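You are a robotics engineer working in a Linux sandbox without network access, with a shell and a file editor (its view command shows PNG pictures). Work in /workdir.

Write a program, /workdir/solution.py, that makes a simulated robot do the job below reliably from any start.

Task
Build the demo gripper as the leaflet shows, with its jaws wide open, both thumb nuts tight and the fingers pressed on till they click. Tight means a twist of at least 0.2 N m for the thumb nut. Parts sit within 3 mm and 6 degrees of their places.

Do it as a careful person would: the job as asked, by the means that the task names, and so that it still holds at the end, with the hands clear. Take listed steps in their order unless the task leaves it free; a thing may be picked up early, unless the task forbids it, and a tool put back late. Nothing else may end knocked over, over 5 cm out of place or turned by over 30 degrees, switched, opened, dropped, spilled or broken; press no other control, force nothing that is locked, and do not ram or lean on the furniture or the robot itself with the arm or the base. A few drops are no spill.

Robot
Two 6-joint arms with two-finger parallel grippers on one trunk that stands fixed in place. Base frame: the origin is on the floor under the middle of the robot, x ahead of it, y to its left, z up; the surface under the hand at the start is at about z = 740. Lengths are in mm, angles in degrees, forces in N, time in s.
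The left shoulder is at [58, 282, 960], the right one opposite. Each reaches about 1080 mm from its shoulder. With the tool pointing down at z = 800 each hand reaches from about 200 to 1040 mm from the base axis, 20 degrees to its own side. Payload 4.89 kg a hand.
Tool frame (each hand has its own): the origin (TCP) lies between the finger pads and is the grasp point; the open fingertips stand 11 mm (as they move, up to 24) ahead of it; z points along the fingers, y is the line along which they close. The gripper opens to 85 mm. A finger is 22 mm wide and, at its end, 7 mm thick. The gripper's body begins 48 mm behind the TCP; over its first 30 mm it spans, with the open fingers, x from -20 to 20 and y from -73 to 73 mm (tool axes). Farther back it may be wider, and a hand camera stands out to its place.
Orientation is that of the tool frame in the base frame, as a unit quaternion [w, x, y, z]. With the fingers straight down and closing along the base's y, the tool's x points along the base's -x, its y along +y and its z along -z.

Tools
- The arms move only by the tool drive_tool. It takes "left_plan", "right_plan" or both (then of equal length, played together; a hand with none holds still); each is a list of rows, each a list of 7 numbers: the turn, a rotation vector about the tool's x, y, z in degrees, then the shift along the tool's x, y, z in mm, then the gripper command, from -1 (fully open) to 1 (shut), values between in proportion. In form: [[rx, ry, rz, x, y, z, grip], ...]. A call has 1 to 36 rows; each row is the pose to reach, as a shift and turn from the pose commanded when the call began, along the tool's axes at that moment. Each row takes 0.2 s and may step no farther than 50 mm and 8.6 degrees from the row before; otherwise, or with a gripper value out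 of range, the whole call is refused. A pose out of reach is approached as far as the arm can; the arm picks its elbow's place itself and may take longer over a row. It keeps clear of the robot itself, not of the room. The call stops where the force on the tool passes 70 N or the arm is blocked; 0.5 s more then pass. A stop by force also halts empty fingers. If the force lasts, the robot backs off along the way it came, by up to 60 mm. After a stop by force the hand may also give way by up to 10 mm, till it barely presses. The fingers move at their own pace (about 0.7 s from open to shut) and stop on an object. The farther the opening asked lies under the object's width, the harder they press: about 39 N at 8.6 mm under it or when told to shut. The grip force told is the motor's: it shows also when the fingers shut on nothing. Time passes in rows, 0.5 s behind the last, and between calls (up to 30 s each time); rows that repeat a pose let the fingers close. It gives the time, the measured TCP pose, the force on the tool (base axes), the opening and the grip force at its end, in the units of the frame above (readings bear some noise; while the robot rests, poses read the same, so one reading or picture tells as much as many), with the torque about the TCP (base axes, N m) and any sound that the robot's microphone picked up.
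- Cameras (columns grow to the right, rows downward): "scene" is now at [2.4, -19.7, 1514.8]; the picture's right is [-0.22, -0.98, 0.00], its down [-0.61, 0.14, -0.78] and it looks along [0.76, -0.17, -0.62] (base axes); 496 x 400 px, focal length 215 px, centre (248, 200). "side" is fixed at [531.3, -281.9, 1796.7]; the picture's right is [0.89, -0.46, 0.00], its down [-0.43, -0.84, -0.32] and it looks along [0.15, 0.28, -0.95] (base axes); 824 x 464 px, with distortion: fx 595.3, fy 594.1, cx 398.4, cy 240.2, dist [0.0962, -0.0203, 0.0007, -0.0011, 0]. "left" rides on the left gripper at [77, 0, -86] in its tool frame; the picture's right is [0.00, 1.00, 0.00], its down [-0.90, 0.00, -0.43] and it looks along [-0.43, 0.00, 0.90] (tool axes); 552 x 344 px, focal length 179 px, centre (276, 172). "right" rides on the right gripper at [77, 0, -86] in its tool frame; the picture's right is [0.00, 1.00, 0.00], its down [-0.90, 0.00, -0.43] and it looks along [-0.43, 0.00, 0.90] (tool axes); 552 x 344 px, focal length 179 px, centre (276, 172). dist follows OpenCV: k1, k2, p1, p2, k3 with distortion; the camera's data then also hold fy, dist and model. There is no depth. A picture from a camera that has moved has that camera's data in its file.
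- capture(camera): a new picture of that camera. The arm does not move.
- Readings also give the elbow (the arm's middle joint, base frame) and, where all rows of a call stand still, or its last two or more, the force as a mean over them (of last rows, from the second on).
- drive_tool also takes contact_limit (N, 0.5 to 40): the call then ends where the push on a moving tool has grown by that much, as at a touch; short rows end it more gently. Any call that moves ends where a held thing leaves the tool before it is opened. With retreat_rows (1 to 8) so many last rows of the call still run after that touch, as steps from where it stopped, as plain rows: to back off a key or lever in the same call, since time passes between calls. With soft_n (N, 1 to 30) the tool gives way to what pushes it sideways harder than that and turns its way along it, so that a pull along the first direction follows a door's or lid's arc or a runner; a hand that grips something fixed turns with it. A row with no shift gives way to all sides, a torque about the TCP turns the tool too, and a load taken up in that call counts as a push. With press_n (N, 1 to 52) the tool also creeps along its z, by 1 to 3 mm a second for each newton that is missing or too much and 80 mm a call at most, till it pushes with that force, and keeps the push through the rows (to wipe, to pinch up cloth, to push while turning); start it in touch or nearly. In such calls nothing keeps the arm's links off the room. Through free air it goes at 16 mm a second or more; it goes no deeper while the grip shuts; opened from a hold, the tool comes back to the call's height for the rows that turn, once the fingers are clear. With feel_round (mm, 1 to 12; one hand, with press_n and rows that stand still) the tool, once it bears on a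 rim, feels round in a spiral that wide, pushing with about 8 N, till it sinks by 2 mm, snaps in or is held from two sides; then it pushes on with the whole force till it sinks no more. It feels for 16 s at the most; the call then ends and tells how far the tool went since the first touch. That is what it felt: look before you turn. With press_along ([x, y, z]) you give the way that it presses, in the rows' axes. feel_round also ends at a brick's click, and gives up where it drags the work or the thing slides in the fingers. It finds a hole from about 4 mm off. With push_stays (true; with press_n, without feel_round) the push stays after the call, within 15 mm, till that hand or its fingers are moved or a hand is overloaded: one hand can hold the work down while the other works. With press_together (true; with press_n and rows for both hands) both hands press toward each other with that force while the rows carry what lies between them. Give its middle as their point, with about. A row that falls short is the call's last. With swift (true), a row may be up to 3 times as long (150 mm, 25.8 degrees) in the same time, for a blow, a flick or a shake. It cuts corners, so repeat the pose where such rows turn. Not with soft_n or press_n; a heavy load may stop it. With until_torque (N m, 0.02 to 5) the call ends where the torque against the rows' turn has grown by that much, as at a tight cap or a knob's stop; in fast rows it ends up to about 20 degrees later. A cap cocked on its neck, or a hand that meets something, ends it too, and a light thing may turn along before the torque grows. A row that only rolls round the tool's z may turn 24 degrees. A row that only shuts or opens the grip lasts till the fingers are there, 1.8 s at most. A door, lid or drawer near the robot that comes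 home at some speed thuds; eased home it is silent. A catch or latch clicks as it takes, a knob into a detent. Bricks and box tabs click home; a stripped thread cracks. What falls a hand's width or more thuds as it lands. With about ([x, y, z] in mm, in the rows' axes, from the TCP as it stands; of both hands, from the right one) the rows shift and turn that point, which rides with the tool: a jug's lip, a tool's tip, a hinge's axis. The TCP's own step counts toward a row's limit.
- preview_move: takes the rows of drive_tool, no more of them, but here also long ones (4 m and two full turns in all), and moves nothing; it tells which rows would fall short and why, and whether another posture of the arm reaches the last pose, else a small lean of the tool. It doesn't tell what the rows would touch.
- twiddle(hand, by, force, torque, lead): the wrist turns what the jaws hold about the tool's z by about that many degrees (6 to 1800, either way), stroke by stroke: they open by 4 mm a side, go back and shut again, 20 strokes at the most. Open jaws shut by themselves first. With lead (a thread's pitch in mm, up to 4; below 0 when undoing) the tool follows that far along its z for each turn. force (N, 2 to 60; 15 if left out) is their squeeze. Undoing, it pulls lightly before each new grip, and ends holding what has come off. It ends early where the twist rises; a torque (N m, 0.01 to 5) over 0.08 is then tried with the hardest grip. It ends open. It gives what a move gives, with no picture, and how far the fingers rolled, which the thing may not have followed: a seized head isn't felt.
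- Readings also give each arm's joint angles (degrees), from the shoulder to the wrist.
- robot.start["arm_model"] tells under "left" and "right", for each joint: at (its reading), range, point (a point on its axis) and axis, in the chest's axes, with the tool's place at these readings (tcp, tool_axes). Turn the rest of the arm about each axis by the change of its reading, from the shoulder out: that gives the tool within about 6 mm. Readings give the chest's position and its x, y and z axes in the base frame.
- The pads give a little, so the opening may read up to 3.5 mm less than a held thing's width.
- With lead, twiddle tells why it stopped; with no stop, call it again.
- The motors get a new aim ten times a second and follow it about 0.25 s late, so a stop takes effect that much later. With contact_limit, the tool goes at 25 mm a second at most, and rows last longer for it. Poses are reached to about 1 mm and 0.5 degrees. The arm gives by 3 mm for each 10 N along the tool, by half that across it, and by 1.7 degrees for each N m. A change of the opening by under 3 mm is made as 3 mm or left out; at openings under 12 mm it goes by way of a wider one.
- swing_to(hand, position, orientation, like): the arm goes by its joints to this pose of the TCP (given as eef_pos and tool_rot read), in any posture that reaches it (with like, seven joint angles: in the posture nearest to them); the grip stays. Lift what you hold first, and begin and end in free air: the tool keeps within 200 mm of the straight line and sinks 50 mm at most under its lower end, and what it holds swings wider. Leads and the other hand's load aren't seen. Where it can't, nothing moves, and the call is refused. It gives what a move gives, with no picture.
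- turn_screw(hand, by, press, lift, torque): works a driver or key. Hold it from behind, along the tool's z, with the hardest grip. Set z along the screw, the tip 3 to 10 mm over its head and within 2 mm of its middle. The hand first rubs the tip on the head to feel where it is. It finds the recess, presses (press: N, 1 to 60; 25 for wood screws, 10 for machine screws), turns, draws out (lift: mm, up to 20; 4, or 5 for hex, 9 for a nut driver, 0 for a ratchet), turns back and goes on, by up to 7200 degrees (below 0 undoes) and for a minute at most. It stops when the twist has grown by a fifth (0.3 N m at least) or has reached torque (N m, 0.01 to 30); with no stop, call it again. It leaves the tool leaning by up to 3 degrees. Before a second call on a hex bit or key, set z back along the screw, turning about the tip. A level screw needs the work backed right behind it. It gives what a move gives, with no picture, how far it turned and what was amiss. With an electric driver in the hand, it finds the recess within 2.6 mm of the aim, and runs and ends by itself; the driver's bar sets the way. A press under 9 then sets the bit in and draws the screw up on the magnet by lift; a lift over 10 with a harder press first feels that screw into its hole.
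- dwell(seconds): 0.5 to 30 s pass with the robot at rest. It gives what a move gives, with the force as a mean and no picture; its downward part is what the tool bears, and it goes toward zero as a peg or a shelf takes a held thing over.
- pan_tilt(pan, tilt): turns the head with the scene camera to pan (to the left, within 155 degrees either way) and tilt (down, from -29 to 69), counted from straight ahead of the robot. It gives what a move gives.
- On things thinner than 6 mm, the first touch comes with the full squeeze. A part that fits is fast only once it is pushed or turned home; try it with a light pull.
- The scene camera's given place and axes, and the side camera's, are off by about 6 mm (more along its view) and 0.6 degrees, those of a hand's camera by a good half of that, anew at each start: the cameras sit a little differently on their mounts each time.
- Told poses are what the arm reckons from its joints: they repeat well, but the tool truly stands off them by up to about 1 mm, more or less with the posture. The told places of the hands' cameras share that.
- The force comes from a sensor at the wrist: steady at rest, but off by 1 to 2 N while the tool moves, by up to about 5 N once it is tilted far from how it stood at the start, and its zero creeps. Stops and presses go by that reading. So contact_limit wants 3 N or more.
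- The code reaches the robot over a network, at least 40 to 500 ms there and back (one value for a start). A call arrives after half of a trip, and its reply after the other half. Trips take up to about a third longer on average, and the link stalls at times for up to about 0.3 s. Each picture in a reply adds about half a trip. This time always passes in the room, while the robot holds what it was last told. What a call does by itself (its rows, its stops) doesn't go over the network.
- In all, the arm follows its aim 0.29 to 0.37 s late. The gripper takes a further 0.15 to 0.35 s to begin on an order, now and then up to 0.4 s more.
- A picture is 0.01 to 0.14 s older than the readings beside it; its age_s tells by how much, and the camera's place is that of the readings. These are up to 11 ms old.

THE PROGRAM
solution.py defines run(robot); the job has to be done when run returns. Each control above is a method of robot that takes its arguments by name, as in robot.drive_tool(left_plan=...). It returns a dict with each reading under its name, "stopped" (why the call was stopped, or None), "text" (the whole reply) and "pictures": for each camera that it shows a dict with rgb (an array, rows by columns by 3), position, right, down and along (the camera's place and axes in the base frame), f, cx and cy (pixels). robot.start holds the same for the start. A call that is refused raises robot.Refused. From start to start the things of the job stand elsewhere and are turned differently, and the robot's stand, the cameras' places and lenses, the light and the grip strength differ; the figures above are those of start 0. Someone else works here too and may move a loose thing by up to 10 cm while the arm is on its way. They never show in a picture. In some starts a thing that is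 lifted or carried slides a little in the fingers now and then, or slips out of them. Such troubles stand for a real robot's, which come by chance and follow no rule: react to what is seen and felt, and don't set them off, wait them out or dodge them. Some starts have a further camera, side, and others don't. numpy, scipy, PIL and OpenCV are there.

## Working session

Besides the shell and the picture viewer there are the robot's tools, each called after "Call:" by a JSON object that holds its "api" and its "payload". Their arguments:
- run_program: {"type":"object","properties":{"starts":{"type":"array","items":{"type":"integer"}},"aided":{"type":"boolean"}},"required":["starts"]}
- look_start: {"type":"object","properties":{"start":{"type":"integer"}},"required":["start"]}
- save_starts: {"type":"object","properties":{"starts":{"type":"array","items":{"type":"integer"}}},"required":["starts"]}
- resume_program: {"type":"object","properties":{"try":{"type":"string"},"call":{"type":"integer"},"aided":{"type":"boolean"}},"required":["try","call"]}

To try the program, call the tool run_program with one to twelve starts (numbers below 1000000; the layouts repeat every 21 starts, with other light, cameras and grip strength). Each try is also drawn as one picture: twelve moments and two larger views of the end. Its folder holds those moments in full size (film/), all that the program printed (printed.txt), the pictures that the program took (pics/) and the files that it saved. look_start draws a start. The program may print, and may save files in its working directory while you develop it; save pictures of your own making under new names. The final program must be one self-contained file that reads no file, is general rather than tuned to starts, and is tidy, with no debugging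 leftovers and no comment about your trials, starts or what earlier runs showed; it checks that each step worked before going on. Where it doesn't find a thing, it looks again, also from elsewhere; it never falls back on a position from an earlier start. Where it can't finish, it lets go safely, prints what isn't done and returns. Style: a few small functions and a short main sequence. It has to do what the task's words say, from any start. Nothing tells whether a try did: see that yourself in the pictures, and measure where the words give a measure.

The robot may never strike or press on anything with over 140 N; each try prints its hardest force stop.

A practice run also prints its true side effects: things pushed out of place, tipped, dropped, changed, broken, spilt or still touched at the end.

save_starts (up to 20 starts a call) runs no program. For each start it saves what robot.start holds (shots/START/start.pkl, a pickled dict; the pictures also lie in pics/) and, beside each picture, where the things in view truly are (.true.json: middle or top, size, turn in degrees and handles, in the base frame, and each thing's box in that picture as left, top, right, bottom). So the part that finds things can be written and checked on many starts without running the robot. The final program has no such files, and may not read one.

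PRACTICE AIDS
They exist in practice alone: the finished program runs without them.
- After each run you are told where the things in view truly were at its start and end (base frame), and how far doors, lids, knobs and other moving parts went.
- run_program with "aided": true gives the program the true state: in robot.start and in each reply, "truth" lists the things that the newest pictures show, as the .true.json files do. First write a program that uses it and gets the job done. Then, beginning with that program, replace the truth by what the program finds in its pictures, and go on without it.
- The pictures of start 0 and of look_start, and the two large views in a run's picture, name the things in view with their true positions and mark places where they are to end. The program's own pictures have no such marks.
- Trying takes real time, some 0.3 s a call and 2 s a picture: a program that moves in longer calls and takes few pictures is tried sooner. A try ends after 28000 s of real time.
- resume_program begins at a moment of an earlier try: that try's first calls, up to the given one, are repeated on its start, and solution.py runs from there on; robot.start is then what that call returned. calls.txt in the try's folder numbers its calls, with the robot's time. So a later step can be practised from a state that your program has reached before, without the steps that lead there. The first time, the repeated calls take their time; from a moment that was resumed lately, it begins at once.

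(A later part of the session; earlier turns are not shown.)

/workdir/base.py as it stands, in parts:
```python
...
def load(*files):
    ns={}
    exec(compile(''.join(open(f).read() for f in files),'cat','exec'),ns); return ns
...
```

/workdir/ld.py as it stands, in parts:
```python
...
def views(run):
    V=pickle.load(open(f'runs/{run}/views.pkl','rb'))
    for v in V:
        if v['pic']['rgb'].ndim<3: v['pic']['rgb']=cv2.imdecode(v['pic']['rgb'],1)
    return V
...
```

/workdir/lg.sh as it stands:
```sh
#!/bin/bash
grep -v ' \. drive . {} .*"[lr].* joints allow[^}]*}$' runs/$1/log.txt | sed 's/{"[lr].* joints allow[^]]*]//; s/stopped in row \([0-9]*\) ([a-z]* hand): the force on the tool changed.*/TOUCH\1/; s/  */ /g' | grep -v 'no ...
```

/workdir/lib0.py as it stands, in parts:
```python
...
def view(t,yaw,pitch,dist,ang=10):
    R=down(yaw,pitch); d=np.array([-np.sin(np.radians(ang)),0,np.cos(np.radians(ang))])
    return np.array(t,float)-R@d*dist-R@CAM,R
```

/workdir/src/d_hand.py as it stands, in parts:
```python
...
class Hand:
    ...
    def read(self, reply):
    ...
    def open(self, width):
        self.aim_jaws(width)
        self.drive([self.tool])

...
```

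Call:
{"api": "run_program", "payload": {"starts": [44,46,47,48,49,50,51,52,53,54,55,56], "aided": true}}

```text
start 44: the program ran to its end; ended at 1010 s after 442 calls; force stops 0; side effects: none; picture: runs/014_start44/film.png
truly, at the start (base frame, mm): gripper body middle [832.0, -114.0, 779.0], turned -109.0 degrees; flanged bush middle [715.0, -116.0, 746.0], turned -126.0 degrees; pinion gear middle [623.0, 71.0, 745.0], turned -122.0 degrees; jaw rack middle [672.0, 194.0, 759.0], turned -3.0 degrees; jaw rack middle [729.0, 61.0, 759.0], turned -84.0 degrees; gripper cover middle [951.0, 107.0, 750.0], turned 62.0 degrees; thumb nut middle [947.0, -283.0, 747.0], turned -163.0 degrees; gripper finger middle [771.0, -294.0, 771.0], turned -132.0 degrees; thumb nut middle [729.0, -224.0, 747.0], turned -93.0 degrees; gripper finger middle [773.0, -372.0, 771.0], turned 101.0 degrees
truly, at the end (base frame, mm): gripper body middle [831.0, -114.0, 779.0], turned -109.0 degrees; flanged bush middle [831.0, -115.0, 792.0], turned -130.0 degrees; pinion gear middle [830.0, -115.0, 793.0], turned -141.0 degrees; jaw rack middle [830.0, -140.0, 802.0], turned 71.0 degrees; jaw rack middle [832.0, -89.0, 802.0], turned -109.0 degrees; gripper cover middle [830.0, -115.0, 809.0], turned 71.0 degrees; thumb nut middle [796.0, -102.0, 812.0], turned -175.0 degrees; gripper finger middle [847.0, -69.0, 836.0], turned -109.0 degrees; thumb nut middle [866.0, -126.0, 812.0], turned -106.0 degrees; gripper finger middle [815.0, -159.0, 836.0], turned 72.0 degrees
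The gripper is built.
robot time 1009.9 calls 442 picks 10 cpu 99

start 46: the program ran to its end; ended at 1004 s after 464 calls; force stops 0; side effects: none; picture: runs/014_start46/film.png
truly, at the start (base frame, mm): gripper body middle [799.0, -13.0, 779.0], turned -76.0 degrees; flanged bush middle [705.0, -76.0, 746.0], turned 64.0 degrees; pinion gear middle [746.0, 287.0, 745.0], turned 75.0 degrees; jaw rack middle [748.0, 121.0, 759.0], turned -35.0 degrees; jaw rack middle [635.0, -94.0, 759.0], turned 142.0 degrees; gripper cover middle [928.0, 231.0, 750.0], turned -24.0 degrees; thumb nut middle [802.0, -173.0, 747.0], turned 129.0 degrees; gripper finger middle [722.0, -267.0, 771.0], turned 27.0 degrees; thumb nut middle [837.0, -228.0, 747.0], turned 38.0 degrees; gripper finger middle [902.0, 5.0, 771.0], turned 55.0 degrees
truly, at the end (base frame, mm): gripper body middle [796.0, -14.0, 779.0], turned -77.0 degrees; flanged bush middle [796.0, -14.0, 792.0], turned 62.0 degrees; pinion gear middle [796.0, -13.0, 793.0], turned 45.0 degrees; jaw rack middle [784.0, 8.0, 802.0], turned -77.0 degrees; jaw rack middle [809.0, -35.0, 802.0], turned 103.0 degrees; gripper cover middle [797.0, -14.0, 809.0], turned -76.0 degrees; thumb nut middle [832.0, -5.0, 812.0], turned 102.0 degrees; gripper finger middle [785.0, 33.0, 836.0], turned -77.0 degrees; thumb nut middle [760.0, -22.0, 812.0], turned 1.0 degrees; gripper finger middle [807.0, -60.0, 836.0], turned 103.0 degrees
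The rack does not seem to sit in its place: 0.69.
The gripper is built.
robot time 1003.9 calls 464 picks 10 cpu 100

start 47: the program ran to its end; ended at 993 s after 464 calls; force stops 0; side effects: none; picture: runs/014_start47/film.png
truly, at the start (base frame, mm): gripper body middle [815.0, -53.0, 779.0], turned -140.0 degrees; flanged bush middle [730.0, 281.0, 746.0], turned 70.0 degrees; pinion gear middle [835.0, 159.0, 745.0], turned -89.0 degrees; jaw rack middle [983.0, 111.0, 759.0], turned -80.0 degrees; jaw rack middle [681.0, 241.0, 759.0], turned 79.0 degrees; gripper cover middle [878.0, 368.0, 750.0], turned -151.0 degrees; thumb nut middle [766.0, 223.0, 747.0], turned 171.0 degrees; gripper finger middle [696.0, -253.0, 771.0], turned -161.0 degrees; thumb nut middle [660.0, 145.0, 747.0], turned 94.0 degrees; gripper finger middle [627.0, -76.0, 771.0], turned 7.0 degrees
truly, at the end (base frame, mm): gripper body middle [814.0, -53.0, 779.0], turned -141.0 degrees; flanged bush middle [815.0, -53.0, 792.0], turned 50.0 degrees; pinion gear middle [815.0, -53.0, 793.0], turned -111.0 degrees; jaw rack middle [829.0, -33.0, 802.0], turned -141.0 degrees; jaw rack middle [800.0, -74.0, 802.0], turned 39.0 degrees; gripper cover middle [814.0, -53.0, 809.0], turned -141.0 degrees; thumb nut middle [791.0, -24.0, 812.0], turned 127.0 degrees; gripper finger middle [852.0, -23.0, 836.0], turned -141.0 degrees; thumb nut middle [838.0, -82.0, 812.0], turned 35.0 degrees; gripper finger middle [778.0, -83.0, 836.0], turned 39.0 degrees
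The gripper is built.
robot time 993.3 calls 464 picks 10 cpu 101

start 48: the program ran to its end; ended at 1534 s after 647 calls; force stops 0; side effects: none; picture: runs/014_start48/film.png
truly, at the start (base frame, mm): gripper body middle [719.0, -350.0, 779.0], turned -140.0 degrees; flanged bush middle [849.0, -182.0, 746.0], turned 4.0 degrees; pinion gear middle [780.0, 167.0, 745.0], turned -80.0 degrees; jaw rack middle [774.0, 314.0, 759.0], turned 123.0 degrees; jaw rack middle [962.0, -35.0, 759.0], turned 105.0 degrees; gripper cover middle [922.0, 159.0, 750.0], turned -139.0 degrees; thumb nut middle [760.0, 30.0, 747.0], turned -144.0 degrees; gripper finger middle [901.0, 51.0, 771.0], turned 103.0 degrees; thumb nut middle [832.0, -10.0, 747.0], turned -145.0 degrees; gripper finger middle [792.0, -163.0, 771.0], turned 96.0 degrees
truly, at the end (base frame, mm): gripper body middle [714.0, -359.0, 779.0], turned -150.0 degrees; flanged bush middle [714.0, -359.0, 792.0], turned -9.0 degrees; pinion gear middle [714.0, -359.0, 793.0], turned -148.0 degrees; jaw rack middle [698.0, -376.0, 802.0], turned 30.0 degrees; jaw rack middle [732.0, -341.0, 802.0], turned -150.0 degrees; gripper cover middle [714.0, -358.0, 809.0], turned -150.0 degrees; thumb nut middle [733.0, -391.0, 812.0], turned 155.0 degrees; gripper finger middle [756.0, -335.0, 836.0], turned -150.0 degrees; thumb nut middle [696.0, -327.0, 812.0], turned 163.0 degrees; gripper finger middle [674.0, -382.0, 836.0], turned 29.0 degrees
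DROP nut after 4.2 tool z 846 from body 127
   now [([122.0, 102.0, 7.0], 0), ([0.0, 37.0, 72.0], 0)]
Setback: the nut slipped out of the right hand
Setback: the body is not where it was seen
DROP finger after 3.1 tool z 785 from body 384
Setback: the finger slipped out of the left hand
DROP finger after 7.8 tool z 779 from body 433
Setback: the finger slipped out of the left hand
The gripper is built.
robot time 1533.8 calls 647 picks 17 cpu 148

start 49: the program ran to its end; ended at 1056 s after 489 calls; force stops 0; side effects: none; picture: runs/014_start49/film.png
truly, at the start (base frame, mm): gripper body middle [779.0, -72.0, 779.0], turned 153.0 degrees; flanged bush middle [771.0, -236.0, 746.0], turned -40.0 degrees; pinion gear middle [691.0, 297.0, 745.0], turned -142.0 degrees; jaw rack middle [824.0, 63.0, 759.0], turned -84.0 degrees; jaw rack middle [664.0, 220.0, 759.0], turned 136.0 degrees; gripper cover middle [909.0, 200.0, 750.0], turned -178.0 degrees; thumb nut middle [775.0, 138.0, 747.0], turned 142.0 degrees; gripper finger middle [902.0, -56.0, 771.0], turned 125.0 degrees; thumb nut middle [618.0, -135.0, 747.0], turned 48.0 degrees; gripper finger middle [821.0, -229.0, 771.0], turned -19.0 degrees
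truly, at the end (base frame, mm): gripper body middle [711.0, -72.0, 779.0], turned 153.0 degrees; flanged bush middle [711.0, -72.0, 792.0], turned -23.0 degrees; pinion gear middle [711.0, -72.0, 793.0], turned -117.0 degrees; jaw rack middle [687.0, -67.0, 802.0], turned -28.0 degrees; jaw rack middle [735.0, -76.0, 802.0], turned 153.0 degrees; gripper cover middle [711.0, -71.0, 809.0], turned 152.0 degrees; thumb nut middle [694.0, -104.0, 812.0], turned 63.0 degrees; gripper finger middle [669.0, -49.0, 836.0], turned -27.0 degrees; thumb nut middle [728.0, -39.0, 812.0], turned 27.0 degrees; gripper finger middle [753.0, -93.0, 836.0], turned 152.0 degrees
The gripper is built.
robot time 1055.8 calls 489 picks 11 cpu 102

start 50: the program ran to its end; ended at 1188 s after 506 calls; force stops 0; side effects: none; picture: runs/014_start50/film.png
truly, at the start (base frame, mm): gripper body middle [839.0, 90.0, 779.0], turned -84.0 degrees; flanged bush middle [934.0, 185.0, 746.0], turned 171.0 degrees; pinion gear middle [747.0, 331.0, 745.0], turned -144.0 degrees; jaw rack middle [690.0, 290.0, 759.0], turned -84.0 degrees; jaw rack middle [712.0, 185.0, 759.0], turned 10.0 degrees; gripper cover middle [902.0, 338.0, 750.0], turned -3.0 degrees; thumb nut middle [905.0, -153.0, 747.0], turned 91.0 degrees; gripper finger middle [841.0, -59.0, 771.0], turned -95.0 degrees; thumb nut middle [949.0, 52.0, 747.0], turned -4.0 degrees; gripper finger middle [884.0, -228.0, 771.0], turned -66.0 degrees
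truly, at the end (base frame, mm): gripper body middle [839.0, 91.0, 779.0], turned -85.0 degrees; flanged bush middle [839.0, 91.0, 792.0], turned 159.0 degrees; pinion gear middle [840.0, 91.0, 793.0], turned -144.0 degrees; jaw rack middle [849.0, 68.0, 802.0], turned 95.0 degrees; jaw rack middle [831.0, 114.0, 802.0], turned -86.0 degrees; gripper cover middle [840.0, 92.0, 809.0], turned -85.0 degrees; thumb nut middle [803.0, 88.0, 812.0], turned 73.0 degrees; gripper finger middle [836.0, 138.0, 836.0], turned -85.0 degrees; thumb nut middle [876.0, 94.0, 812.0], turned 2.0 degrees; gripper finger middle [844.0, 44.0, 836.0], turned 95.0 degrees
The gripper is built.
robot time 1188.2 calls 506 picks 13 cpu 103

start 51: the program ran to its end; ended at 1223 s after 513 calls; force stops 0; side effects: none; picture: runs/014_start51/film.png
truly, at the start (base frame, mm): gripper body middle [683.0, -253.0, 779.0], turned -59.0 degrees; flanged bush middle [654.0, -108.0, 746.0], turned 81.0 degrees; pinion gear middle [697.0, 168.0, 745.0], turned 28.0 degrees; jaw rack middle [800.0, 149.0, 759.0], turned -157.0 degrees; jaw rack middle [877.0, 1.0, 759.0], turned -126.0 degrees; gripper cover middle [804.0, 317.0, 750.0], turned -47.0 degrees; thumb nut middle [801.0, -161.0, 747.0], turned 172.0 degrees; gripper finger middle [862.0, -67.0, 771.0], turned -177.0 degrees; thumb nut middle [838.0, -266.0, 747.0], turned -11.0 degrees; gripper finger middle [895.0, -340.0, 771.0], turned -155.0 degrees
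truly, at the end (base frame, mm): gripper body middle [681.0, -253.0, 779.0], turned -60.0 degrees; flanged bush middle [681.0, -253.0, 792.0], turned 96.0 degrees; pinion gear middle [681.0, -252.0, 793.0], turned 6.0 degrees; jaw rack middle [698.0, -268.0, 802.0], turned 120.0 degrees; jaw rack middle [663.0, -235.0, 802.0], turned -60.0 degrees; gripper cover middle [682.0, -253.0, 809.0], turned -60.0 degrees; thumb nut middle [713.0, -234.0, 812.0], turned 135.0 degrees; gripper finger middle [658.0, -212.0, 836.0], turned -60.0 degrees; thumb nut middle [649.0, -271.0, 812.0], turned -39.0 degrees; gripper finger middle [704.0, -292.0, 836.0], turned 120.0 degrees
Setback: the bush is not between the pads as it should be
The gripper is built.
robot time 1222.9 calls 513 picks 12 cpu 112

start 52: the program ran to its end; ended at 1984 s after 885 calls; force stops 0; side effects: none; picture: runs/014_start52/film.png
truly, at the start (base frame, mm): gripper body middle [861.0, -19.0, 779.0], turned -105.0 degrees; flanged bush middle [686.0, -192.0, 746.0], turned -39.0 degrees; pinion gear middle [664.0, 77.0, 745.0], turned 108.0 degrees; jaw rack middle [714.0, 151.0, 759.0], turned -103.0 degrees; jaw rack middle [737.0, 45.0, 759.0], turned 78.0 degrees; gripper cover middle [852.0, 237.0, 750.0], turned -104.0 degrees; thumb nut middle [820.0, -177.0, 747.0], turned -112.0 degrees; gripper finger middle [795.0, -417.0, 771.0], turned -29.0 degrees; thumb nut middle [791.0, -341.0, 747.0], turned -132.0 degrees; gripper finger middle [698.0, -280.0, 771.0], turned 144.0 degrees
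truly, at the end (base frame, mm): gripper body middle [815.0, -41.0, 779.0], turned -109.0 degrees; flanged bush middle [815.0, -41.0, 792.0], turned -52.0 degrees; pinion gear middle [815.0, -41.0, 793.0], turned 108.0 degrees; jaw rack middle [814.0, -65.0, 802.0], turned 71.0 degrees; jaw rack middle [816.0, -17.0, 802.0], turned -109.0 degrees; gripper cover middle [815.0, -41.0, 809.0], turned -109.0 degrees; thumb nut middle [780.0, -29.0, 812.0], turned -169.0 degrees; gripper finger middle [830.0, 3.0, 836.0], turned -109.0 degrees; thumb nut middle [850.0, -53.0, 812.0], turned -127.0 degrees; gripper finger middle [800.0, -85.0, 836.0], turned 71.0 degrees
Setback: the first finger does not go on
Setback: no finger was found
DROP finger after 4.6 tool z 873 from body 80
   now [([-208.0, 21.0, 11.0], 93), ([-288.0, -20.0, 31.0], 0)]
Setback: the finger slipped out of the right hand
DROP finger after 3.2 tool z 915 from body 118
   now [([-92.0, -29.0, 13.0], 90), ([-47.0, -1.0, 96.0], 0)]
Setback: the finger slipped out of the right hand
The gripper is built.
robot time 1984.4 calls 885 picks 19 cpu 175

start 53: the program ran to its end; ended at 1044 s after 444 calls; force stops 0; side effects: none; picture: runs/014_start53/film.png
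truly, at the start (base frame, mm): gripper body middle [725.0, 32.0, 779.0], turned 151.0 degrees; flanged bush middle [732.0, 351.0, 746.0], turned 49.0 degrees; pinion gear middle [801.0, 221.0, 745.0], turned -41.0 degrees; jaw rack middle [649.0, 278.0, 759.0], turned -79.0 degrees; jaw rack middle [650.0, 162.0, 759.0], turned -13.0 degrees; gripper cover middle [843.0, 363.0, 750.0], turned -60.0 degrees; thumb nut middle [782.0, 160.0, 747.0], turned 150.0 degrees; gripper finger middle [597.0, 97.0, 771.0], turned 137.0 degrees; thumb nut middle [691.0, -197.0, 747.0], turned 99.0 degrees; gripper finger middle [911.0, 108.0, 771.0], turned -98.0 degrees
truly, at the end (base frame, mm): gripper body middle [702.0, 27.0, 779.0], turned 133.0 degrees; flanged bush middle [702.0, 27.0, 792.0], turned 15.0 degrees; pinion gear middle [702.0, 27.0, 793.0], turned -46.0 degrees; jaw rack middle [724.0, 14.0, 802.0], turned 133.0 degrees; jaw rack middle [681.0, 40.0, 802.0], turned -48.0 degrees; gripper cover middle [702.0, 27.0, 809.0], turned -47.0 degrees; thumb nut middle [675.0, 2.0, 812.0], turned 135.0 degrees; gripper finger middle [734.0, -8.0, 836.0], turned 133.0 degrees; thumb nut middle [729.0, 52.0, 812.0], turned 86.0 degrees; gripper finger middle [670.0, 62.0, 836.0], turned -47.0 degrees
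The gripper is built.
robot time 1043.8 calls 444 picks 10 cpu 106

start 54: the program ran to its end; ended at 1169 s after 484 calls; force stops 0; side effects: none; picture: runs/014_start54/film.png
truly, at the start (base frame, mm): gripper body middle [901.0, 104.0, 779.0], turned 152.0 degrees; flanged bush middle [729.0, 191.0, 746.0], turned 18.0 degrees; pinion gear middle [720.0, -126.0, 745.0], turned 87.0 degrees; jaw rack middle [672.0, 95.0, 759.0], turned -5.0 degrees; jaw rack middle [875.0, -18.0, 759.0], turned 177.0 degrees; gripper cover middle [839.0, 283.0, 750.0], turned -153.0 degrees; thumb nut middle [771.0, -168.0, 747.0], turned -138.0 degrees; gripper finger middle [743.0, -52.0, 771.0], turned -73.0 degrees; thumb nut middle [695.0, 42.0, 747.0], turned 170.0 degrees; gripper finger middle [703.0, -230.0, 771.0], turned 118.0 degrees
truly, at the end (base frame, mm): gripper body middle [835.0, 123.0, 779.0], turned 139.0 degrees; flanged bush middle [836.0, 123.0, 792.0], turned 19.0 degrees; pinion gear middle [836.0, 123.0, 793.0], turned 138.0 degrees; jaw rack middle [858.0, 112.0, 802.0], turned 139.0 degrees; jaw rack middle [813.0, 134.0, 802.0], turned -41.0 degrees; gripper cover middle [836.0, 123.0, 809.0], turned 138.0 degrees; thumb nut middle [811.0, 95.0, 812.0], turned -130.0 degrees; gripper finger middle [800.0, 154.0, 836.0], turned -42.0 degrees; thumb nut middle [860.0, 151.0, 812.0], turned 162.0 degrees; gripper finger middle [871.0, 91.0, 836.0], turned 139.0 degrees
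Setback: the bush is no longer where it was seen
The gripper is built.
robot time 1169.2 calls 484 picks 13 cpu 109

start 55: the program ran to its end; ended at 1271 s after 524 calls; force stops 0; side effects: none; picture: runs/014_start55/film.png
truly, at the start (base frame, mm): gripper body middle [915.0, -68.0, 779.0], turned -118.0 degrees; flanged bush middle [724.0, 129.0, 746.0], turned 141.0 degrees; pinion gear middle [724.0, 394.0, 745.0], turned -148.0 degrees; jaw rack middle [623.0, 148.0, 759.0], turned -106.0 degrees; jaw rack middle [771.0, -32.0, 759.0], turned 47.0 degrees; gripper cover middle [790.0, 251.0, 750.0], turned 94.0 degrees; thumb nut middle [646.0, -240.0, 747.0], turned 25.0 degrees; gripper finger middle [628.0, -89.0, 771.0], turned -58.0 degrees; thumb nut middle [647.0, -187.0, 747.0], turned 74.0 degrees; gripper finger middle [849.0, -190.0, 771.0], turned 171.0 degrees
truly, at the end (base frame, mm): gripper body middle [839.0, -104.0, 779.0], turned -118.0 degrees; flanged bush middle [838.0, -104.0, 792.0], turned 126.0 degrees; pinion gear middle [839.0, -104.0, 793.0], turned -148.0 degrees; jaw rack middle [844.0, -80.0, 802.0], turned -118.0 degrees; jaw rack middle [834.0, -128.0, 802.0], turned 62.0 degrees; gripper cover middle [839.0, -105.0, 809.0], turned 62.0 degrees; thumb nut middle [871.0, -122.0, 812.0], turned 21.0 degrees; gripper finger middle [861.0, -62.0, 836.0], turned -119.0 degrees; thumb nut middle [806.0, -87.0, 812.0], turned 52.0 degrees; gripper finger middle [816.0, -146.0, 836.0], turned 62.0 degrees
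Setback: the pinion is not between the pads as it should be
The rack does not seem to sit in its place: 0.59.
The gripper is built.
robot time 1271.2 calls 524 picks 13 cpu 118

start 56: the program ran to its end; ended at 1099 s after 518 calls; force stops 0; side effects: none; picture: runs/014_start56/film.png
truly, at the start (base frame, mm): gripper body middle [802.0, -146.0, 779.0], turned 38.0 degrees; flanged bush middle [627.0, 98.0, 746.0], turned 143.0 degrees; pinion gear middle [683.0, 249.0, 745.0], turned 173.0 degrees; jaw rack middle [704.0, 349.0, 759.0], turned -157.0 degrees; jaw rack middle [721.0, 56.0, 759.0], turned 15.0 degrees; gripper cover middle [937.0, 224.0, 750.0], turned 178.0 degrees; thumb nut middle [655.0, -232.0, 747.0], turned -34.0 degrees; gripper finger middle [815.0, -341.0, 771.0], turned -134.0 degrees; thumb nut middle [772.0, -19.0, 747.0], turned 67.0 degrees; gripper finger middle [935.0, -9.0, 771.0], turned 18.0 degrees
truly, at the end (base frame, mm): gripper body middle [802.0, -147.0, 779.0], turned 37.0 degrees; flanged bush middle [802.0, -147.0, 792.0], turned 119.0 degrees; pinion gear middle [802.0, -147.0, 793.0], turned 97.0 degrees; jaw rack middle [817.0, -127.0, 802.0], turned -143.0 degrees; jaw rack middle [787.0, -168.0, 802.0], turned 37.0 degrees; gripper cover middle [802.0, -148.0, 809.0], turned -143.0 degrees; thumb nut middle [824.0, -177.0, 812.0], turned -65.0 degrees; gripper finger middle [764.0, -176.0, 836.0], turned 35.0 degrees; thumb nut middle [780.0, -118.0, 812.0], turned 21.0 degrees; gripper finger middle [840.0, -119.0, 836.0], turned -143.0 degrees
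The gripper is built.
robot time 1098.6 calls 518 picks 13 cpu 108
```

```bash
cd /workdir; cat > nuts.py <<'E'
import sys,re,glob
for d in sorted(glob.glob(f'runs/{sys.argv[1]}*')):
  L=open(d+'/log.txt').read().split('\n'); on=False
  for l in L:
    if 'tighten .' in l and not on: on=True; B=[];T=[];n=0;z='';g='';F=0;hd=''
    if on and ('install .' in l or 'withdraw' in l):
        on=False; print(d[5:],hd,'n',n,'g',g,'Fmax',F,'body',B[0],'->',B[-1],'z',z,'T',' '.join(T))
    if on:
        m=re.search(r'<body \[(.*?) 740.0\] r\[.*? +(\S+) *\] (q\S+)>',l)
        if m: B.append(' '.join(m.groups()))
        m=re.search(r'-> \(\[\S+ \S+ (\S+)\] r.*, (\S+)\)',l)
        if m: z=m.group(1)
        if 'until_torque' in l:
            n+=1; g=re.search(r' g (\S+)',l).group(1); hd=l.split('drive ')[1][0]
            F=max(F,max(abs(float(x)) for x in re.search(r'F \[(.*?)\]',l).group(1).split(',')))
            if 'stopped' in l: T.append(f'S{n}')
        elif '. drive' in l and '{}' in l and ' w 2' in l: T.append(re.search(r'M \[.*?, .*?, (.*?)\]',l).group(1))
        if 'heard' in l: T.append(l.split('heard')[1][:14])
E
python3 nuts.py 014 | cut -c1-250
```

```text
014_start44 r n 22 g 31.8 Fmax 7.7 body 830.9 -114.7 70.7 q0.67 -> 829.4 -114.7 71.1 q0.58 z 64.6 T S22 0.1 0.22 0.29 0.3 0.31
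014_start44 r n 22 g 31.6 Fmax 6.3 body 830.2 -115.1 71.1 q0.72 -> 830.2 -114.9 71. q0.60 z 64.0 T S22 0.18 0.22 0.17 0.16 0.11 0.08 0.03 0.14 0.22 0.26 0.29 0.31
014_start46 r n 22 g 42.8 Fmax 3.7 body 799.0 -12.4 104.5 q0.72 -> 796.2 -13.3 104.1 q0.55 z 63.9 T S22 0.15 0.12 0.09 0.18 0.22 0.17 0.24 0.09 0.1 0.18 0.09 0.14 0.1 0.14 0.18 0.11 0.11 0.14 0.15 0.14
014_start46 r n 22 g 42.8 Fmax 3.5 body 796.3 -13.6 103.6 q0.67 -> 796.3 -13.7 103.6 q0.62 z 63.5 T S22 0.18 0.19 0.27 0.25 0.32 0.3 0.32 0.24 0.19 0.16 0.15 0.25 0.4
014_start47 l n 22 g 22.6 Fmax 4.4 body 814.6 -52.9 39.3 q0.73 -> 814.2 -52.8 39.5 q0.59 z 64.1 T S22 0.2 0.23 0.28 0.24 0.21 0.21 0.13 0.14 0.1 0.09 0.07 0.18 0.26 0.29 0.24 0.23 0.19 0.18 0.13 0.1
014_start47 r n 22 g 22.9 Fmax 4.0 body 814.0 -53.3 39.2 q0.75 -> 813.8 -53.2 39.1 q0.69 z 64.4 T S22 0.18 0.23 0.28 0.25 0.19 0.21 0.18 0.14 0.12 0.08 0.03 0.11 0.2 0.27 0.2 0.09 0.18 0.16 0.13 0.1
014_start48 r n 23 g 26.6 Fmax 8.2 body 718.8 -349.1 39.6 q0.59 -> 717.0 -347.9 38.7 q0.50 z 63.3 T S23 0.09 0.04 0.01 0.08 0.15 0.18 0.24 0.23 0.23 0.23 0.19 0.14 0.1 0.1 0.07 -0.01 0.1 0.2 0.29 0.21
014_start48 r n 23 g 26.9 Fmax 8.0 body 716.3 -347.3 38.9 q0.64 -> 713.7 -358.2 30.6 q0.46 z 63.7 T S22 0.1 0.06 -0.02 0.09 0.14 0.17 0.19 0.23 0.24 0.29 0.24 0.21 0.17 0.15 0.14 0.08 0.03 0.05 0.13 0.22 S23 0.32 0.26 0.23 0.17 0.15 0.14 0.09 0.05 0.
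014_start49 r n 22 g 22.7 Fmax 3.9 body 778.2 -72.2 152.2 q0.69 -> 777.5 -72.6 152. q0.60 z 64.0 T S22 0.14 0.2 0.18 0.14 0.16 0.13 0.09 0.07 0.0 0.09 0.17 0.21 0.22 0.19 0.16 0.15 0.13 0.11 0.07 -0.01
014_start49 r n 22 g 23.0 Fmax 8.8 body 777.8 -72.4 152.1 q0.72 -> 777.9 -71.9 152. q0.57 z 63.6 T S22 0.12 0.22 0.21 0.27 0.2 0.19 0.15 0.13 0.11 0.07 0.05 0.01 0.14 0.19 0.25 0.19 0.15 0.1 0.13 0.11
014_start50 l n 22 g 30.4 Fmax 7.0 body 838.6 90.3 96. q0.69 -> 838.6 90.7 95.5 q0.61 z 63.5 T S22 0.18 0.15 0.12 0.06 0.07 0.01 0.12 0.15 0.23 0.27 0.33
014_start50 l n 22 g 31.0 Fmax 6.7 body 837.7 90.6 95.4 q0.69 -> 839.3 91.6 95.2 q0.58 z 63.8 T S22 0.16 0.2 0.27 0.22 0.24 0.2 0.18 0.15 0.12 0.06 0.01 0.11 0.2 0.27 0.25 0.23 0.22 0.18 0.15 0.1
014_start51 r n 22 g 25.3 Fmax 4.6 body 682.6 -253.5 120.7 q0.59 -> 681.3 -254.3 120.2 q0.51 z 63.9 T S22 0.13 0.18 0.22 0.23 0.3 0.29 0.23 0.21 0.2 0.16 0.15 0.12 0.06 0.14 0.19 0.3 0.28 0.27 0.23 0.2
014_start51 r n 22 g 24.8 Fmax 4.2 body 681.7 -253.8 120.1 q0.65 -> 681.6 -253.1 120.1 q0.61 z 62.7 T S22 0.16 0.13 0.05 0.13 0.19 0.26 0.27 0.34
014_start52 r n 22 g 34.5 Fmax 7.4 body 812.7 -38.0 74.8 q0.68 -> 812.1 -38.1 74.8 q0.62 z 64.8 T S22 0.18 0.2 0.17 0.28 0.32
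014_start52 r n 23 g 35.0 Fmax 8.9 body 812.1 -38.1 74.8 q0.70 -> 813.7 -42.1 71.4 q0.66 z 64.6 T S23 0.21 0.2 -0.02 0.13 0.1 0.21 0.26 0.29 0.32
014_start53 l n 22 g 39.3 Fmax 8.1 body 724.4 32.1 150.6 q0.71 -> 701.9 27.4 133. q0.58 z 62.7 T S22 0.18 0.18 0.24 0.26 0.2 0.18 0.08 0.17 0.3 0.32 0.32 0.37
014_start53 r n 22 g 39.7 Fmax 7.5 body 701.4 27.3 132.7 q0.66 -> 701.4 27.5 132.7 q0.54 z 63.1 T S22 0.18 0.13 0.1 0.22 0.27 0.3 0.3 0.34
014_start54 l n 22 g 40.9 Fmax 8.8 body 833.7 121.2 151.8 q0.72 -> 825.8 117.1 145. q0.61 z 64.3 T S22 0.23 0.24 0.27 0.31 0.35
014_start54 l n 22 g 40.1 Fmax 9.4 body 826.0 117.5 145.4 q0.73 -> 835.5 121.6 138.2 q0.68 z 64.0 T S22 0.18 0.2 0.25 0.29 0.35
014_start55 r n 22 g 23.9 Fmax 8.1 body 839.3 -104.8 61.9 q0.68 -> 839.0 -104.7 62.5 q0.57 z 63.9 T S22 0.12 0.2 0.22 0.23 0.26 0.27 0.23 0.22 0.16 0.14 0.13 0.09 0.04 0.13 0.19 0.29 0.25 0.23 0.17 0.17
014_start55 r n 22 g 23.8 Fmax 4.0 body 838.5 -104.7 62.1 q0.67 -> 838.3 -104.7 61.9 q0.63 z 64.4 T S22 0.08 0.04 0.11 0.18 0.21 0.23 0.32
014_start56 r n 22 g 25.4 Fmax 6.7 body 802.0 -145.2 38. q0.62 -> 802.0 -145.4 37.7 q0.50 z 63.7 T S22 0.11 0.08 0.02 0.12 0.22 0.23 0.26 0.28 0.25 0.21 0.2 0.17 0.14 0.11 0.07 0.07 0.16 0.24 0.27 0.25
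014_start56 r n 22 g 24.7 Fmax 4.7 body 801.5 -145.3 38.3 q0.71 -> 801.6 -146.6 37.1 q0.62 z 64.4 T S22 0.08 0.09 0.17 0.19 0.22 0.25 0.29 0.25 0.23 0.21 0.16 0.15 0.12 0.05 0.06 0.16 0.26 0.3
```

```bash
cd /workdir && for r in 46 55; do ./lg.sh 014_start$r | awk '/mount \. .* rack/{p=1} /install/{p=0} p' | cut -c1-200 | grep -v 'look view\|<body' ; done; for r in 51 55; do ./lg.sh 014_start$r | grep -B7 -A9 'not between' | cut -c1-210; done
```

```text
 165.2 #71 mount . right first rack
 168.8 #73 -> [0.1 0.0 0.1] r[-0.3 0.1 0.2] q0.63 
 171.2 #74 lower . right [811.4 -60.4 828.3] r[ 22.2 -178.3 -0.1] 2.50
 175.3 #75 . drive r {'contact_limit': 6} at [812.0, -60.7, 830.2] F [0.0, 0.1, -1.3] M [-0.06, -0.01, 0.02] w 11.9 g 42.9 TOUCH17
 176.6 #76 . drive r {'contact_limit': 6} at [812.0, -60.6, 826.2] F [-0.2, 0.3, -1.2] M [-0.04, 0.05, 0.04] w 11.9 g 43.3 
 176.6 #76 -> True [-0.3 0.1 1.3] r[ 0.2 -0.2 0.3] 
 179.3 #78 confirm . right <rack [-49.2 0.0 45.0] r[ 0. 0. -0.] q1.00>
 179.3 #79 -> ([-49.3 0.1 44.9] r[-0.3 0.3 -0.5], 0.62) 
 199.6 #88 mount . left second rack
 202.8 #90 -> [0.1 0.4 0.2] r[ 0.1 -0.2 0. ] q0.62 
 205.3 #91 lower . left [786.9 34.6 828.2] r[ 22.4 -178.4 -0.2] 2.50
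 209.2 #92 . drive l {'contact_limit': 6} at [786.5, 34.6, 827.7] F [-0.4, -0.1, -0.1] M [0.07, -0.02, 0.02] w 11.9 g 42.7 
 209.2 #92 -> True [0.1 -0.4 0.7] r[ 0.2 -0.1 0.4] 
 210.8 #93 . drive l {} at [786.3, 34.6, 826.7] F [0.3, -0.3, 0.3] M [0.07, 0.05, 0.02] w 20.3 g 0.1 
 211.8 #94 confirm . left <rack [49.2 0.0 45.0] r[ 0. 0. 180.] q1.00>
 211.8 #95 -> ([50.0 0.9 48.1] r[ 2.5 -1.5 -179.6], 0.69) 
 353.3 #138 mount . right first rack
 357.7 #140 -> [-0.0 -0.1 -0.5] r[ 0. 0.5 -0.3] q0.69 
 360.9 #141 lower . right [815.8 -148.1 828.9] r[ 43.6 174.5 0.8] 2.50
 363.6 #142 . drive r {'contact_limit': 6} at [815.3, -148.6, 842.8] F [0.9, 0.2, 0.1] M [0.0, 0.1, -0.01] w 12.0 g 23.7 TOUCH9
 366.9 #143 . drive r {'contact_limit': 6} at [815.8, -147.8, 827.8] F [2.1, -0.4, -1.5] M [-0.03, 0.02, -0.05] w 12.0 g 23.5 
 366.9 #143 -> True [-0.1 0.3 1.0] r[ 0.1 -0.1 0.3] 
 370.0 #145 confirm . right <rack [-49.2 -0.0 45.0] r[0. 0. 0.] q1.00>
 370.0 #146 -> ([-49.2 -0.1 44.6] r[-0.1 0.6 -0.3], 0.64) 
 387.5 #154 mount . right second rack
 393.0 #156 -> [0.1 -0.3 -0.3] r[-0.1 0.2 -0.7] q0.63 
 396.1 #157 lower . right [863.1 -61.1 828.6] r[ 43. 174.7 -0.3] 2.50
 400.5 #158 . drive r {'contact_limit': 6} at [863.2, -61.4, 827.6] F [-0.1, 0.7, -0.1] M [-0.04, 0.13, -0.04] w 12.0 g 23.8 
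 400.5 #158 -> True [-0.3 -0.2 0.9] r[-0.1 -0. 0. ] 
 403.5 #160 confirm . right <rack [49.2 -0.0 45.0] r[ 0. 0. 180.] q1.00>
 403.5 #161 -> ([50.0 0.5 48.6] r[ 1.6 0.3 -179.8], 0.59) 
 91.8 #30 -> True <body [683.2 -252.6 740.0] r[ 0. 0. 121.1] q0.54> 
 91.8 #30 -> (., (<bush [654.4 -107.2 740.0] r[0. 0. 0.] q0.74>, <nut [801.6 -160.3 740.0] r[0. 0. 0.] q0.72>)) 
 91.8 #30 -> <bush [654.4 -107.2 740.0] r[0. 0. 0.] q0.74> 
 91.8 #30 -> Move(right <bush [654.4 -107.2 740.0] r[0. 0. 0.] q0.74> w12 lean 0/0 twist -1/-2 G[-0.0 -0.0 27.4] r[-23.5 178.5 0. ] -> [683.2 -252.6 787.0] r[ 0. 0. -13.9] True) 
 104.0 #33 look view13 r [653.8 -106.9 812.3] r[-23.3 178.4 -0.2] 
 104.0 #33 prefit [-0.1 -0.8 0.0] r[0. 0. 0.] 0.58
 108.3 #35 . drive r {'contact_limit': 8} at [655.0, -107.3, 767.8] F [0.3, -0.5, -0.2] M [0.06, 0.05, 0.01] w 25.6 g 0.1 
 110.0 #36 !! SETBACK the bush is not between the pads as it should be
 110.0 #36 empty_hands .
 114.3 #38 check_body .
 118.0 #40 look view14 r [683.2 -252.9 893.7] r[ 5. -179.8 -0.1] 
 118.0 #40 -> True <body [683.1 -253.2 740.0] r[ 0. 0. 121.2] q0.59> 
 118.0 #40 -> (., (<bush [728.8 -149.0 749.0] r[-51.1 96.3 -23.3] q0.61>, <nut [801.5 -160.7 740.0] r[0. 0. 0.] q0.54>, <nut [839.1 -266.1 740.0] r[0. 0. 0.] q0.66>)) 
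 118.0 #40 install . bush
 118.0 #40 locate . bush
 122.2 #42 look view15 r [734.4 -147.9 862.5] r[ 17.5 -178.9 0.6] 
 122.2 #42 -> True <body [683.5 -252.7 740.0] r[ 0. 0. 121.] q0.54> 
 202.4 #74 look view24 l [723.3 396.9 859.0] r[ 15.5 -179.3 -0.1] 
 202.4 #74 -> (., (<cover [791.1 250.7 740.0] r[ 0. 0. 93.9] q0.70>, <pinion [723.5 394.7 740.0] r[0. 0. 2.2] q0.81>)) 
 202.4 #74 -> <pinion [723.5 394.7 740.0] r[0. 0. 2.2] q0.81> 
 202.4 #74 -> Move(left <pinion [723.5 394.7 740.0] r[0. 0. 2.2] q0.81> w27.3 lean 0/0 twist 8/-7 G[-0.0 -0.0 25.8] r[-23.5 178.5 0. ] -> [680.0 80.0 740.0] r[ 0. 0. -40.] False) 
 206.4 #76 look view25 l [723.4 395.1 810.8] r[-27.1 178. 0.1] 
 206.4 #76 prefit [-0.1 0.1 0.0] r[0. 0. 0.] 0.85
 211.2 #78 . drive l {'contact_limit': 8} at [724.3, 393.8, 764.9] F [0.0, 0.0, 0.5] M [0.01, 0.0, 0.0] w 41.2 g 0.0 
 213.2 #79 !! SETBACK the pinion is not between the pads as it should be
 213.2 #79 empty_hands .
 216.8 #81 check_body .
 226.2 #84 look view26 r [838.9 -103.8 895.7] r[-20.2 178.7 0.1] 
 226.2 #84 -> True <body [839.3 -104.9 740.0] r[ 0. 0. 61.7] q0.67> 
 226.2 #84 -> (., (<finger [761.0 -280.5 740.0] r[ -0. -0. -179.8] q0.60>, <rack [749.3 -45.9 740.0] r[ 0. 0. 46.9] q0.72>)) 
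 226.2 #84 install . pinion
 226.2 #84 locate . pinion
 236.6 #87 look view27 l [722.1 395.2 858.2] r[ 14.9 -179.1 -0.7] 
 236.6 #87 -> (., (<cover [791.1 250.7 740.0] r[ 0. 0. 93.9] q0.69>, <pinion [758.0 445.6 740.0] r[ 0. 0. 17.1] q0.81>)) 
```

```bash
cd /workdir && cat > nuts2.py <<'E'
import sys,re,glob,pickle,numpy as np
for d in sorted(glob.glob(f'runs/{sys.argv[1]}*')):
  V=pickle.load(open(d+'/views.pkl','rb'))
  L=open(d+'/log.txt').read().split('\n'); on=False
  for l in L:
    if 'tighten .' in l and not on: on=True; Y=[];T=[0];g=''
    if on and ('install .' in l or 'withdraw' in l):
        on=False; Y=np.array(Y); dd=-((np.diff(Y)+180)%360-180); print(d[5:],'g',g,'total',dd.sum(),'first',dd[:2],'last',dd[-5:],'peak',max(T))
    if on:
        m=re.search(r'look view(\d+) . \[(\S+) (\S+)',l)
        if m:
            t=V[int(m.group(1))]['truth']; n=[x for x in t if x['name']=='thumb nut' and x['centre'][2]>800]; b=[x for x in t if x['name']=='gripper body']
            n=[x for x in n if np.hypot(x['centre'][0]-float(m.group(2)),x['centre'][1]-float(m.group(3)))<20]
            if n and b: Y.append(n[0]['yaw']-b[0]['yaw'])
        if 'until_torque' in l: g=re.search(r' g (\S+)',l).group(1)
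        elif '. drive' in l and '{}' in l and ' w 2' in l: T.append(float(re.search(r'M \[.*?, .*?, (.*?)\]',l).group(1)))
E
python3 nuts2.py 014
```

```text
014_start44 g 31.8 total 2183.0 first [100. 101.] last [101.  99. 101.  73.   6.] peak 0.31
014_start44 g 31.6 total 2184.0 first [100. 100.] last [ 99. 100. 100.  69.  14.] peak 0.31
014_start46 g 42.8 total 2215.0 first [101.  99.] last [100. 100. 101.  69.  42.] peak 0.24
014_start46 g 42.8 total 2186.0 first [100. 100.] last [100. 100. 100.  69.  16.] peak 0.4
014_start47 g 22.6 total 2180.0 first [100. 100.] last [ 99. 101. 100.  71.   8.] peak 0.29
014_start47 g 22.9 total 2184.0 first [100. 101.] last [100. 100. 100.  80.   9.] peak 0.28
014_start48 g 26.6 total 2181.0 first [ 99. 100.] last [100. 100.  99.   3.  10.] peak 0.29
014_start48 g 26.9 total 2186.0 first [99. 99.] last [84. 15. -0. -0.  3.] peak 0.32
014_start49 g 22.7 total 2181.0 first [ 99. 100.] last [ 99. 100. 100.  75.  10.] peak 0.22
014_start49 g 23.0 total 2183.0 first [100. 100.] last [101. 100. 100.  73.   8.] peak 0.27
014_start50 g 30.4 total 2183.0 first [ 99. 100.] last [ 99.  99. 102.  75.   9.] peak 0.33
014_start50 g 31.0 total 2186.0 first [100. 100.] last [ 97. 101. 101.  76.  13.] peak 0.27
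014_start51 g 25.3 total 2186.0 first [100. 101.] last [101. 100. 100.  74.  12.] peak 0.3
014_start51 g 24.8 total 2182.0 first [100. 100.] last [100. 100.  99.  76.   7.] peak 0.34
014_start52 g 34.5 total 2183.0 first [100. 100.] last [100. 100. 100.  71.  13.] peak 0.32
014_start52 g 35.0 total 2182.0 first [100.  99.] last [100.  71.  95.  57.  11.] peak 0.32
014_start53 g 39.3 total 2188.0 first [100. 100.] last [99. 98. 98. 88. 18.] peak 0.37
014_start53 g 39.7 total 2185.0 first [100. 100.] last [101.  99. 100.  72.  12.] peak 0.34
014_start54 g 40.9 total 2186.0 first [100.  99.] last [100. 100. 100.  83.  13.] peak 0.35
014_start54 g 40.1 total 2187.0 first [101.  99.] last [ 99. 100.  98.  89.  15.] peak 0.35
014_start55 g 23.9 total 2184.0 first [101. 100.] last [100. 100. 100.  75.  11.] peak 0.29
014_start55 g 23.8 total 2181.0 first [101.  99.] last [100.  99. 100.  80.   6.] peak 0.32
014_start56 g 25.4 total 2182.0 first [100. 100.] last [100. 100. 100.  74.  10.] peak 0.28
014_start56 g 24.7 total 2183.0 first [100. 100.] last [100. 100. 100.  78.  10.] peak 0.3
```

```bash
cd /workdir && awk '/tighten \. first/{p=1} /install \. second thumb/{p=0} p' runs/014_start46/log.txt | tail -48 | grep -v 'refit_body\|measure' | sed 's/  */ /g; s/{"[lr].* joints allow[^]]*]//' | cut -c1-170; grep -c heard runs/014_start46/log.txt; grep -h -o "heard.*" runs/014_*/log.txt | cut -c1-40 | sort | uniq -c
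```

```text
 519.6 #229 -> True <body [798.7 -12.7 740.0] r[ 0. 0. 104.5] q0.66> 
 519.6 #229 -> ([-0.0 37.1 64.7] r[0. 0. 0.], 0.54) 
 524.7 #230 twist_nut . right
 530.0 #232 . drive r {'until_torque': 0.17} at [763.0, -22.5, 835.7] F [-0.6, 0.1, -0.3] M [0.01, -0.1, 0.02] w 25.2 g 42.6 
 531.8 #233 -> (False, 0.00) 
 531.8 #234 look view63 r [762.7 -22.3 836.6] r[ 54.6 171.4 0.1] 
 531.8 #234 -> True <body [798.6 -13.0 740.0] r[ 0. 0. 104.5] q0.66> 
 531.8 #234 -> ([-0.0 37.1 64.3] r[0. 0. 0.], 0.55) 
 536.9 #235 twist_nut . right
 543.0 #238 -> (True, 0.00) 
 543.0 #239 look view64 r [762.9 -21.8 836.2] r[ -8.2 -179.7 -0.1] 
 543.0 #239 -> True <body [798.4 -12.6 740.0] r[ 0. 0. 104.7] q0.56> 
 543.0 #239 -> ([-0.0 37.1 64.3] r[0. 0. 0.], 0.48) 
 547.3 #240 twist_nut . right
 549.8 #242 . drive r {} at [762.6, -21.9, 835.4] F [-3.5, 1.0, -0.4] M [0.13, 0.15, 0.15] w 24.9 g 42.8 
 550.8 #243 . drive r {} at [762.7, -21.4, 835.4] F [-3.2, 0.8, 0.1] M [0.07, 0.19, 0.12] w 24.9 g 42.3 
 551.9 #244 . drive r {} at [762.5, -21.8, 835.4] F [-3.2, 0.8, 0.2] M [0.02, 0.17, 0.09] w 24.4 g 43.3 
 552.9 #245 . drive r {} at [762.7, -21.5, 835.4] F [-3.7, 1.0, 0.3] M [-0.07, -0.05, 0.18] w 24.4 g 42.7 
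 553.8 #246 . drive r {} at [762.8, -21.4, 835.4] F [-4.1, 0.4, 0.6] M [0.03, -0.04, 0.22] w 24.4 g 42.3 
 554.8 #247 . drive r {} at [762.7, -21.6, 835.4] F [-0.9, 3.3, 0.3] M [0.01, 0.01, 0.17] w 24.4 g 42.9 
 555.7 #248 . drive r {} at [762.8, -21.6, 835.4] F [-5.6, 0.4, 1.5] M [-0.1, -0.08, 0.24] w 24.4 g 43.7 
 556.7 #249 . drive r {} at [762.7, -21.6, 835.4] F [-1.7, 0.2, 2.2] M [-0.14, -0.15, 0.09] w 24.4 g 42.9 
 557.6 #250 . drive r {} at [762.8, -21.6, 835.3] F [-2.4, 0.2, 4.0] M [-0.08, 0.02, 0.1] w 24.4 g 42.4 
 558.6 #251 . drive r {} at [762.7, -21.7, 835.3] F [0.1, 0.1, -0.1] M [0.17, 0.08, 0.18] w 24.4 g 42.7 
 559.5 #252 . drive r {} at [762.7, -21.7, 835.3] F [-6.6, -1.0, 8.7] M [-0.05, 0.01, 0.09] w 24.4 g 42.5 
 560.5 #253 . drive r {} at [762.5, -21.8, 835.3] F [2.4, 1.3, -2.9] M [0.0, -0.03, 0.14] w 24.4 g 42.8 
 561.4 #254 . drive r {} at [762.6, -21.8, 835.3] F [-2.3, 1.1, -0.1] M [-0.09, 0.06, 0.1] w 24.9 g 42.6 
 562.4 #255 . drive r {} at [762.6, -21.8, 835.3] F [-7.2, 0.0, 2.2] M [-0.07, 0.21, 0.14] w 24.9 g 42.5 
 563.3 #256 . drive r {} at [762.7, -21.8, 835.2] F [-7.8, -0.5, 3.9] M [-0.05, 0.16, 0.18] w 24.9 g 43.0 
 564.3 #257 . drive r {} at [762.5, -21.9, 835.2] F [-6.4, -1.4, 12.9] M [0.06, -0.17, 0.11] w 24.9 g 43.3 
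 565.2 #258 . drive r {} at [762.5, -21.9, 835.1] F [-3.6, 0.3, 0.2] M [0.07, 0.08, 0.11] w 24.9 g 42.1 
 566.2 #259 . drive r {} at [762.6, -21.9, 835.0] F [-5.2, -0.1, 3.2] M [0.05, 0.11, 0.14] w 24.9 g 42.6 
 567.1 #260 . drive r {} at [762.7, -21.8, 834.9] F [-5.2, -0.2, 6.3] M [-0.01, -0.09, 0.15] w 24.9 g 43.0 
 568.1 #261 . drive r {} at [762.5, -22.4, 834.8] F [-6.4, -0.8, 5.4] M [-0.02, 0.17, 0.14] w 24.9 g 42.9 
 569.9 #262 -> (True, 0.25) 
 569.9 #263 look view65 r [762.0 -21.8 835.5] r[ 7.9 -179.7 0.3] 
 569.9 #263 -> True <body [796.2 -13.3 740.0] r[ 0. 0. 104.1] q0.55> 
 569.9 #263 -> ([-0.0 37.1 63.9] r[0. 0. 0.], 0.47) 
 571.9 #264 -> False (26.7s)
2
     24 heard': 'snap'}
      1 heard': 'thud', 'stopped in row 12 (righ
```

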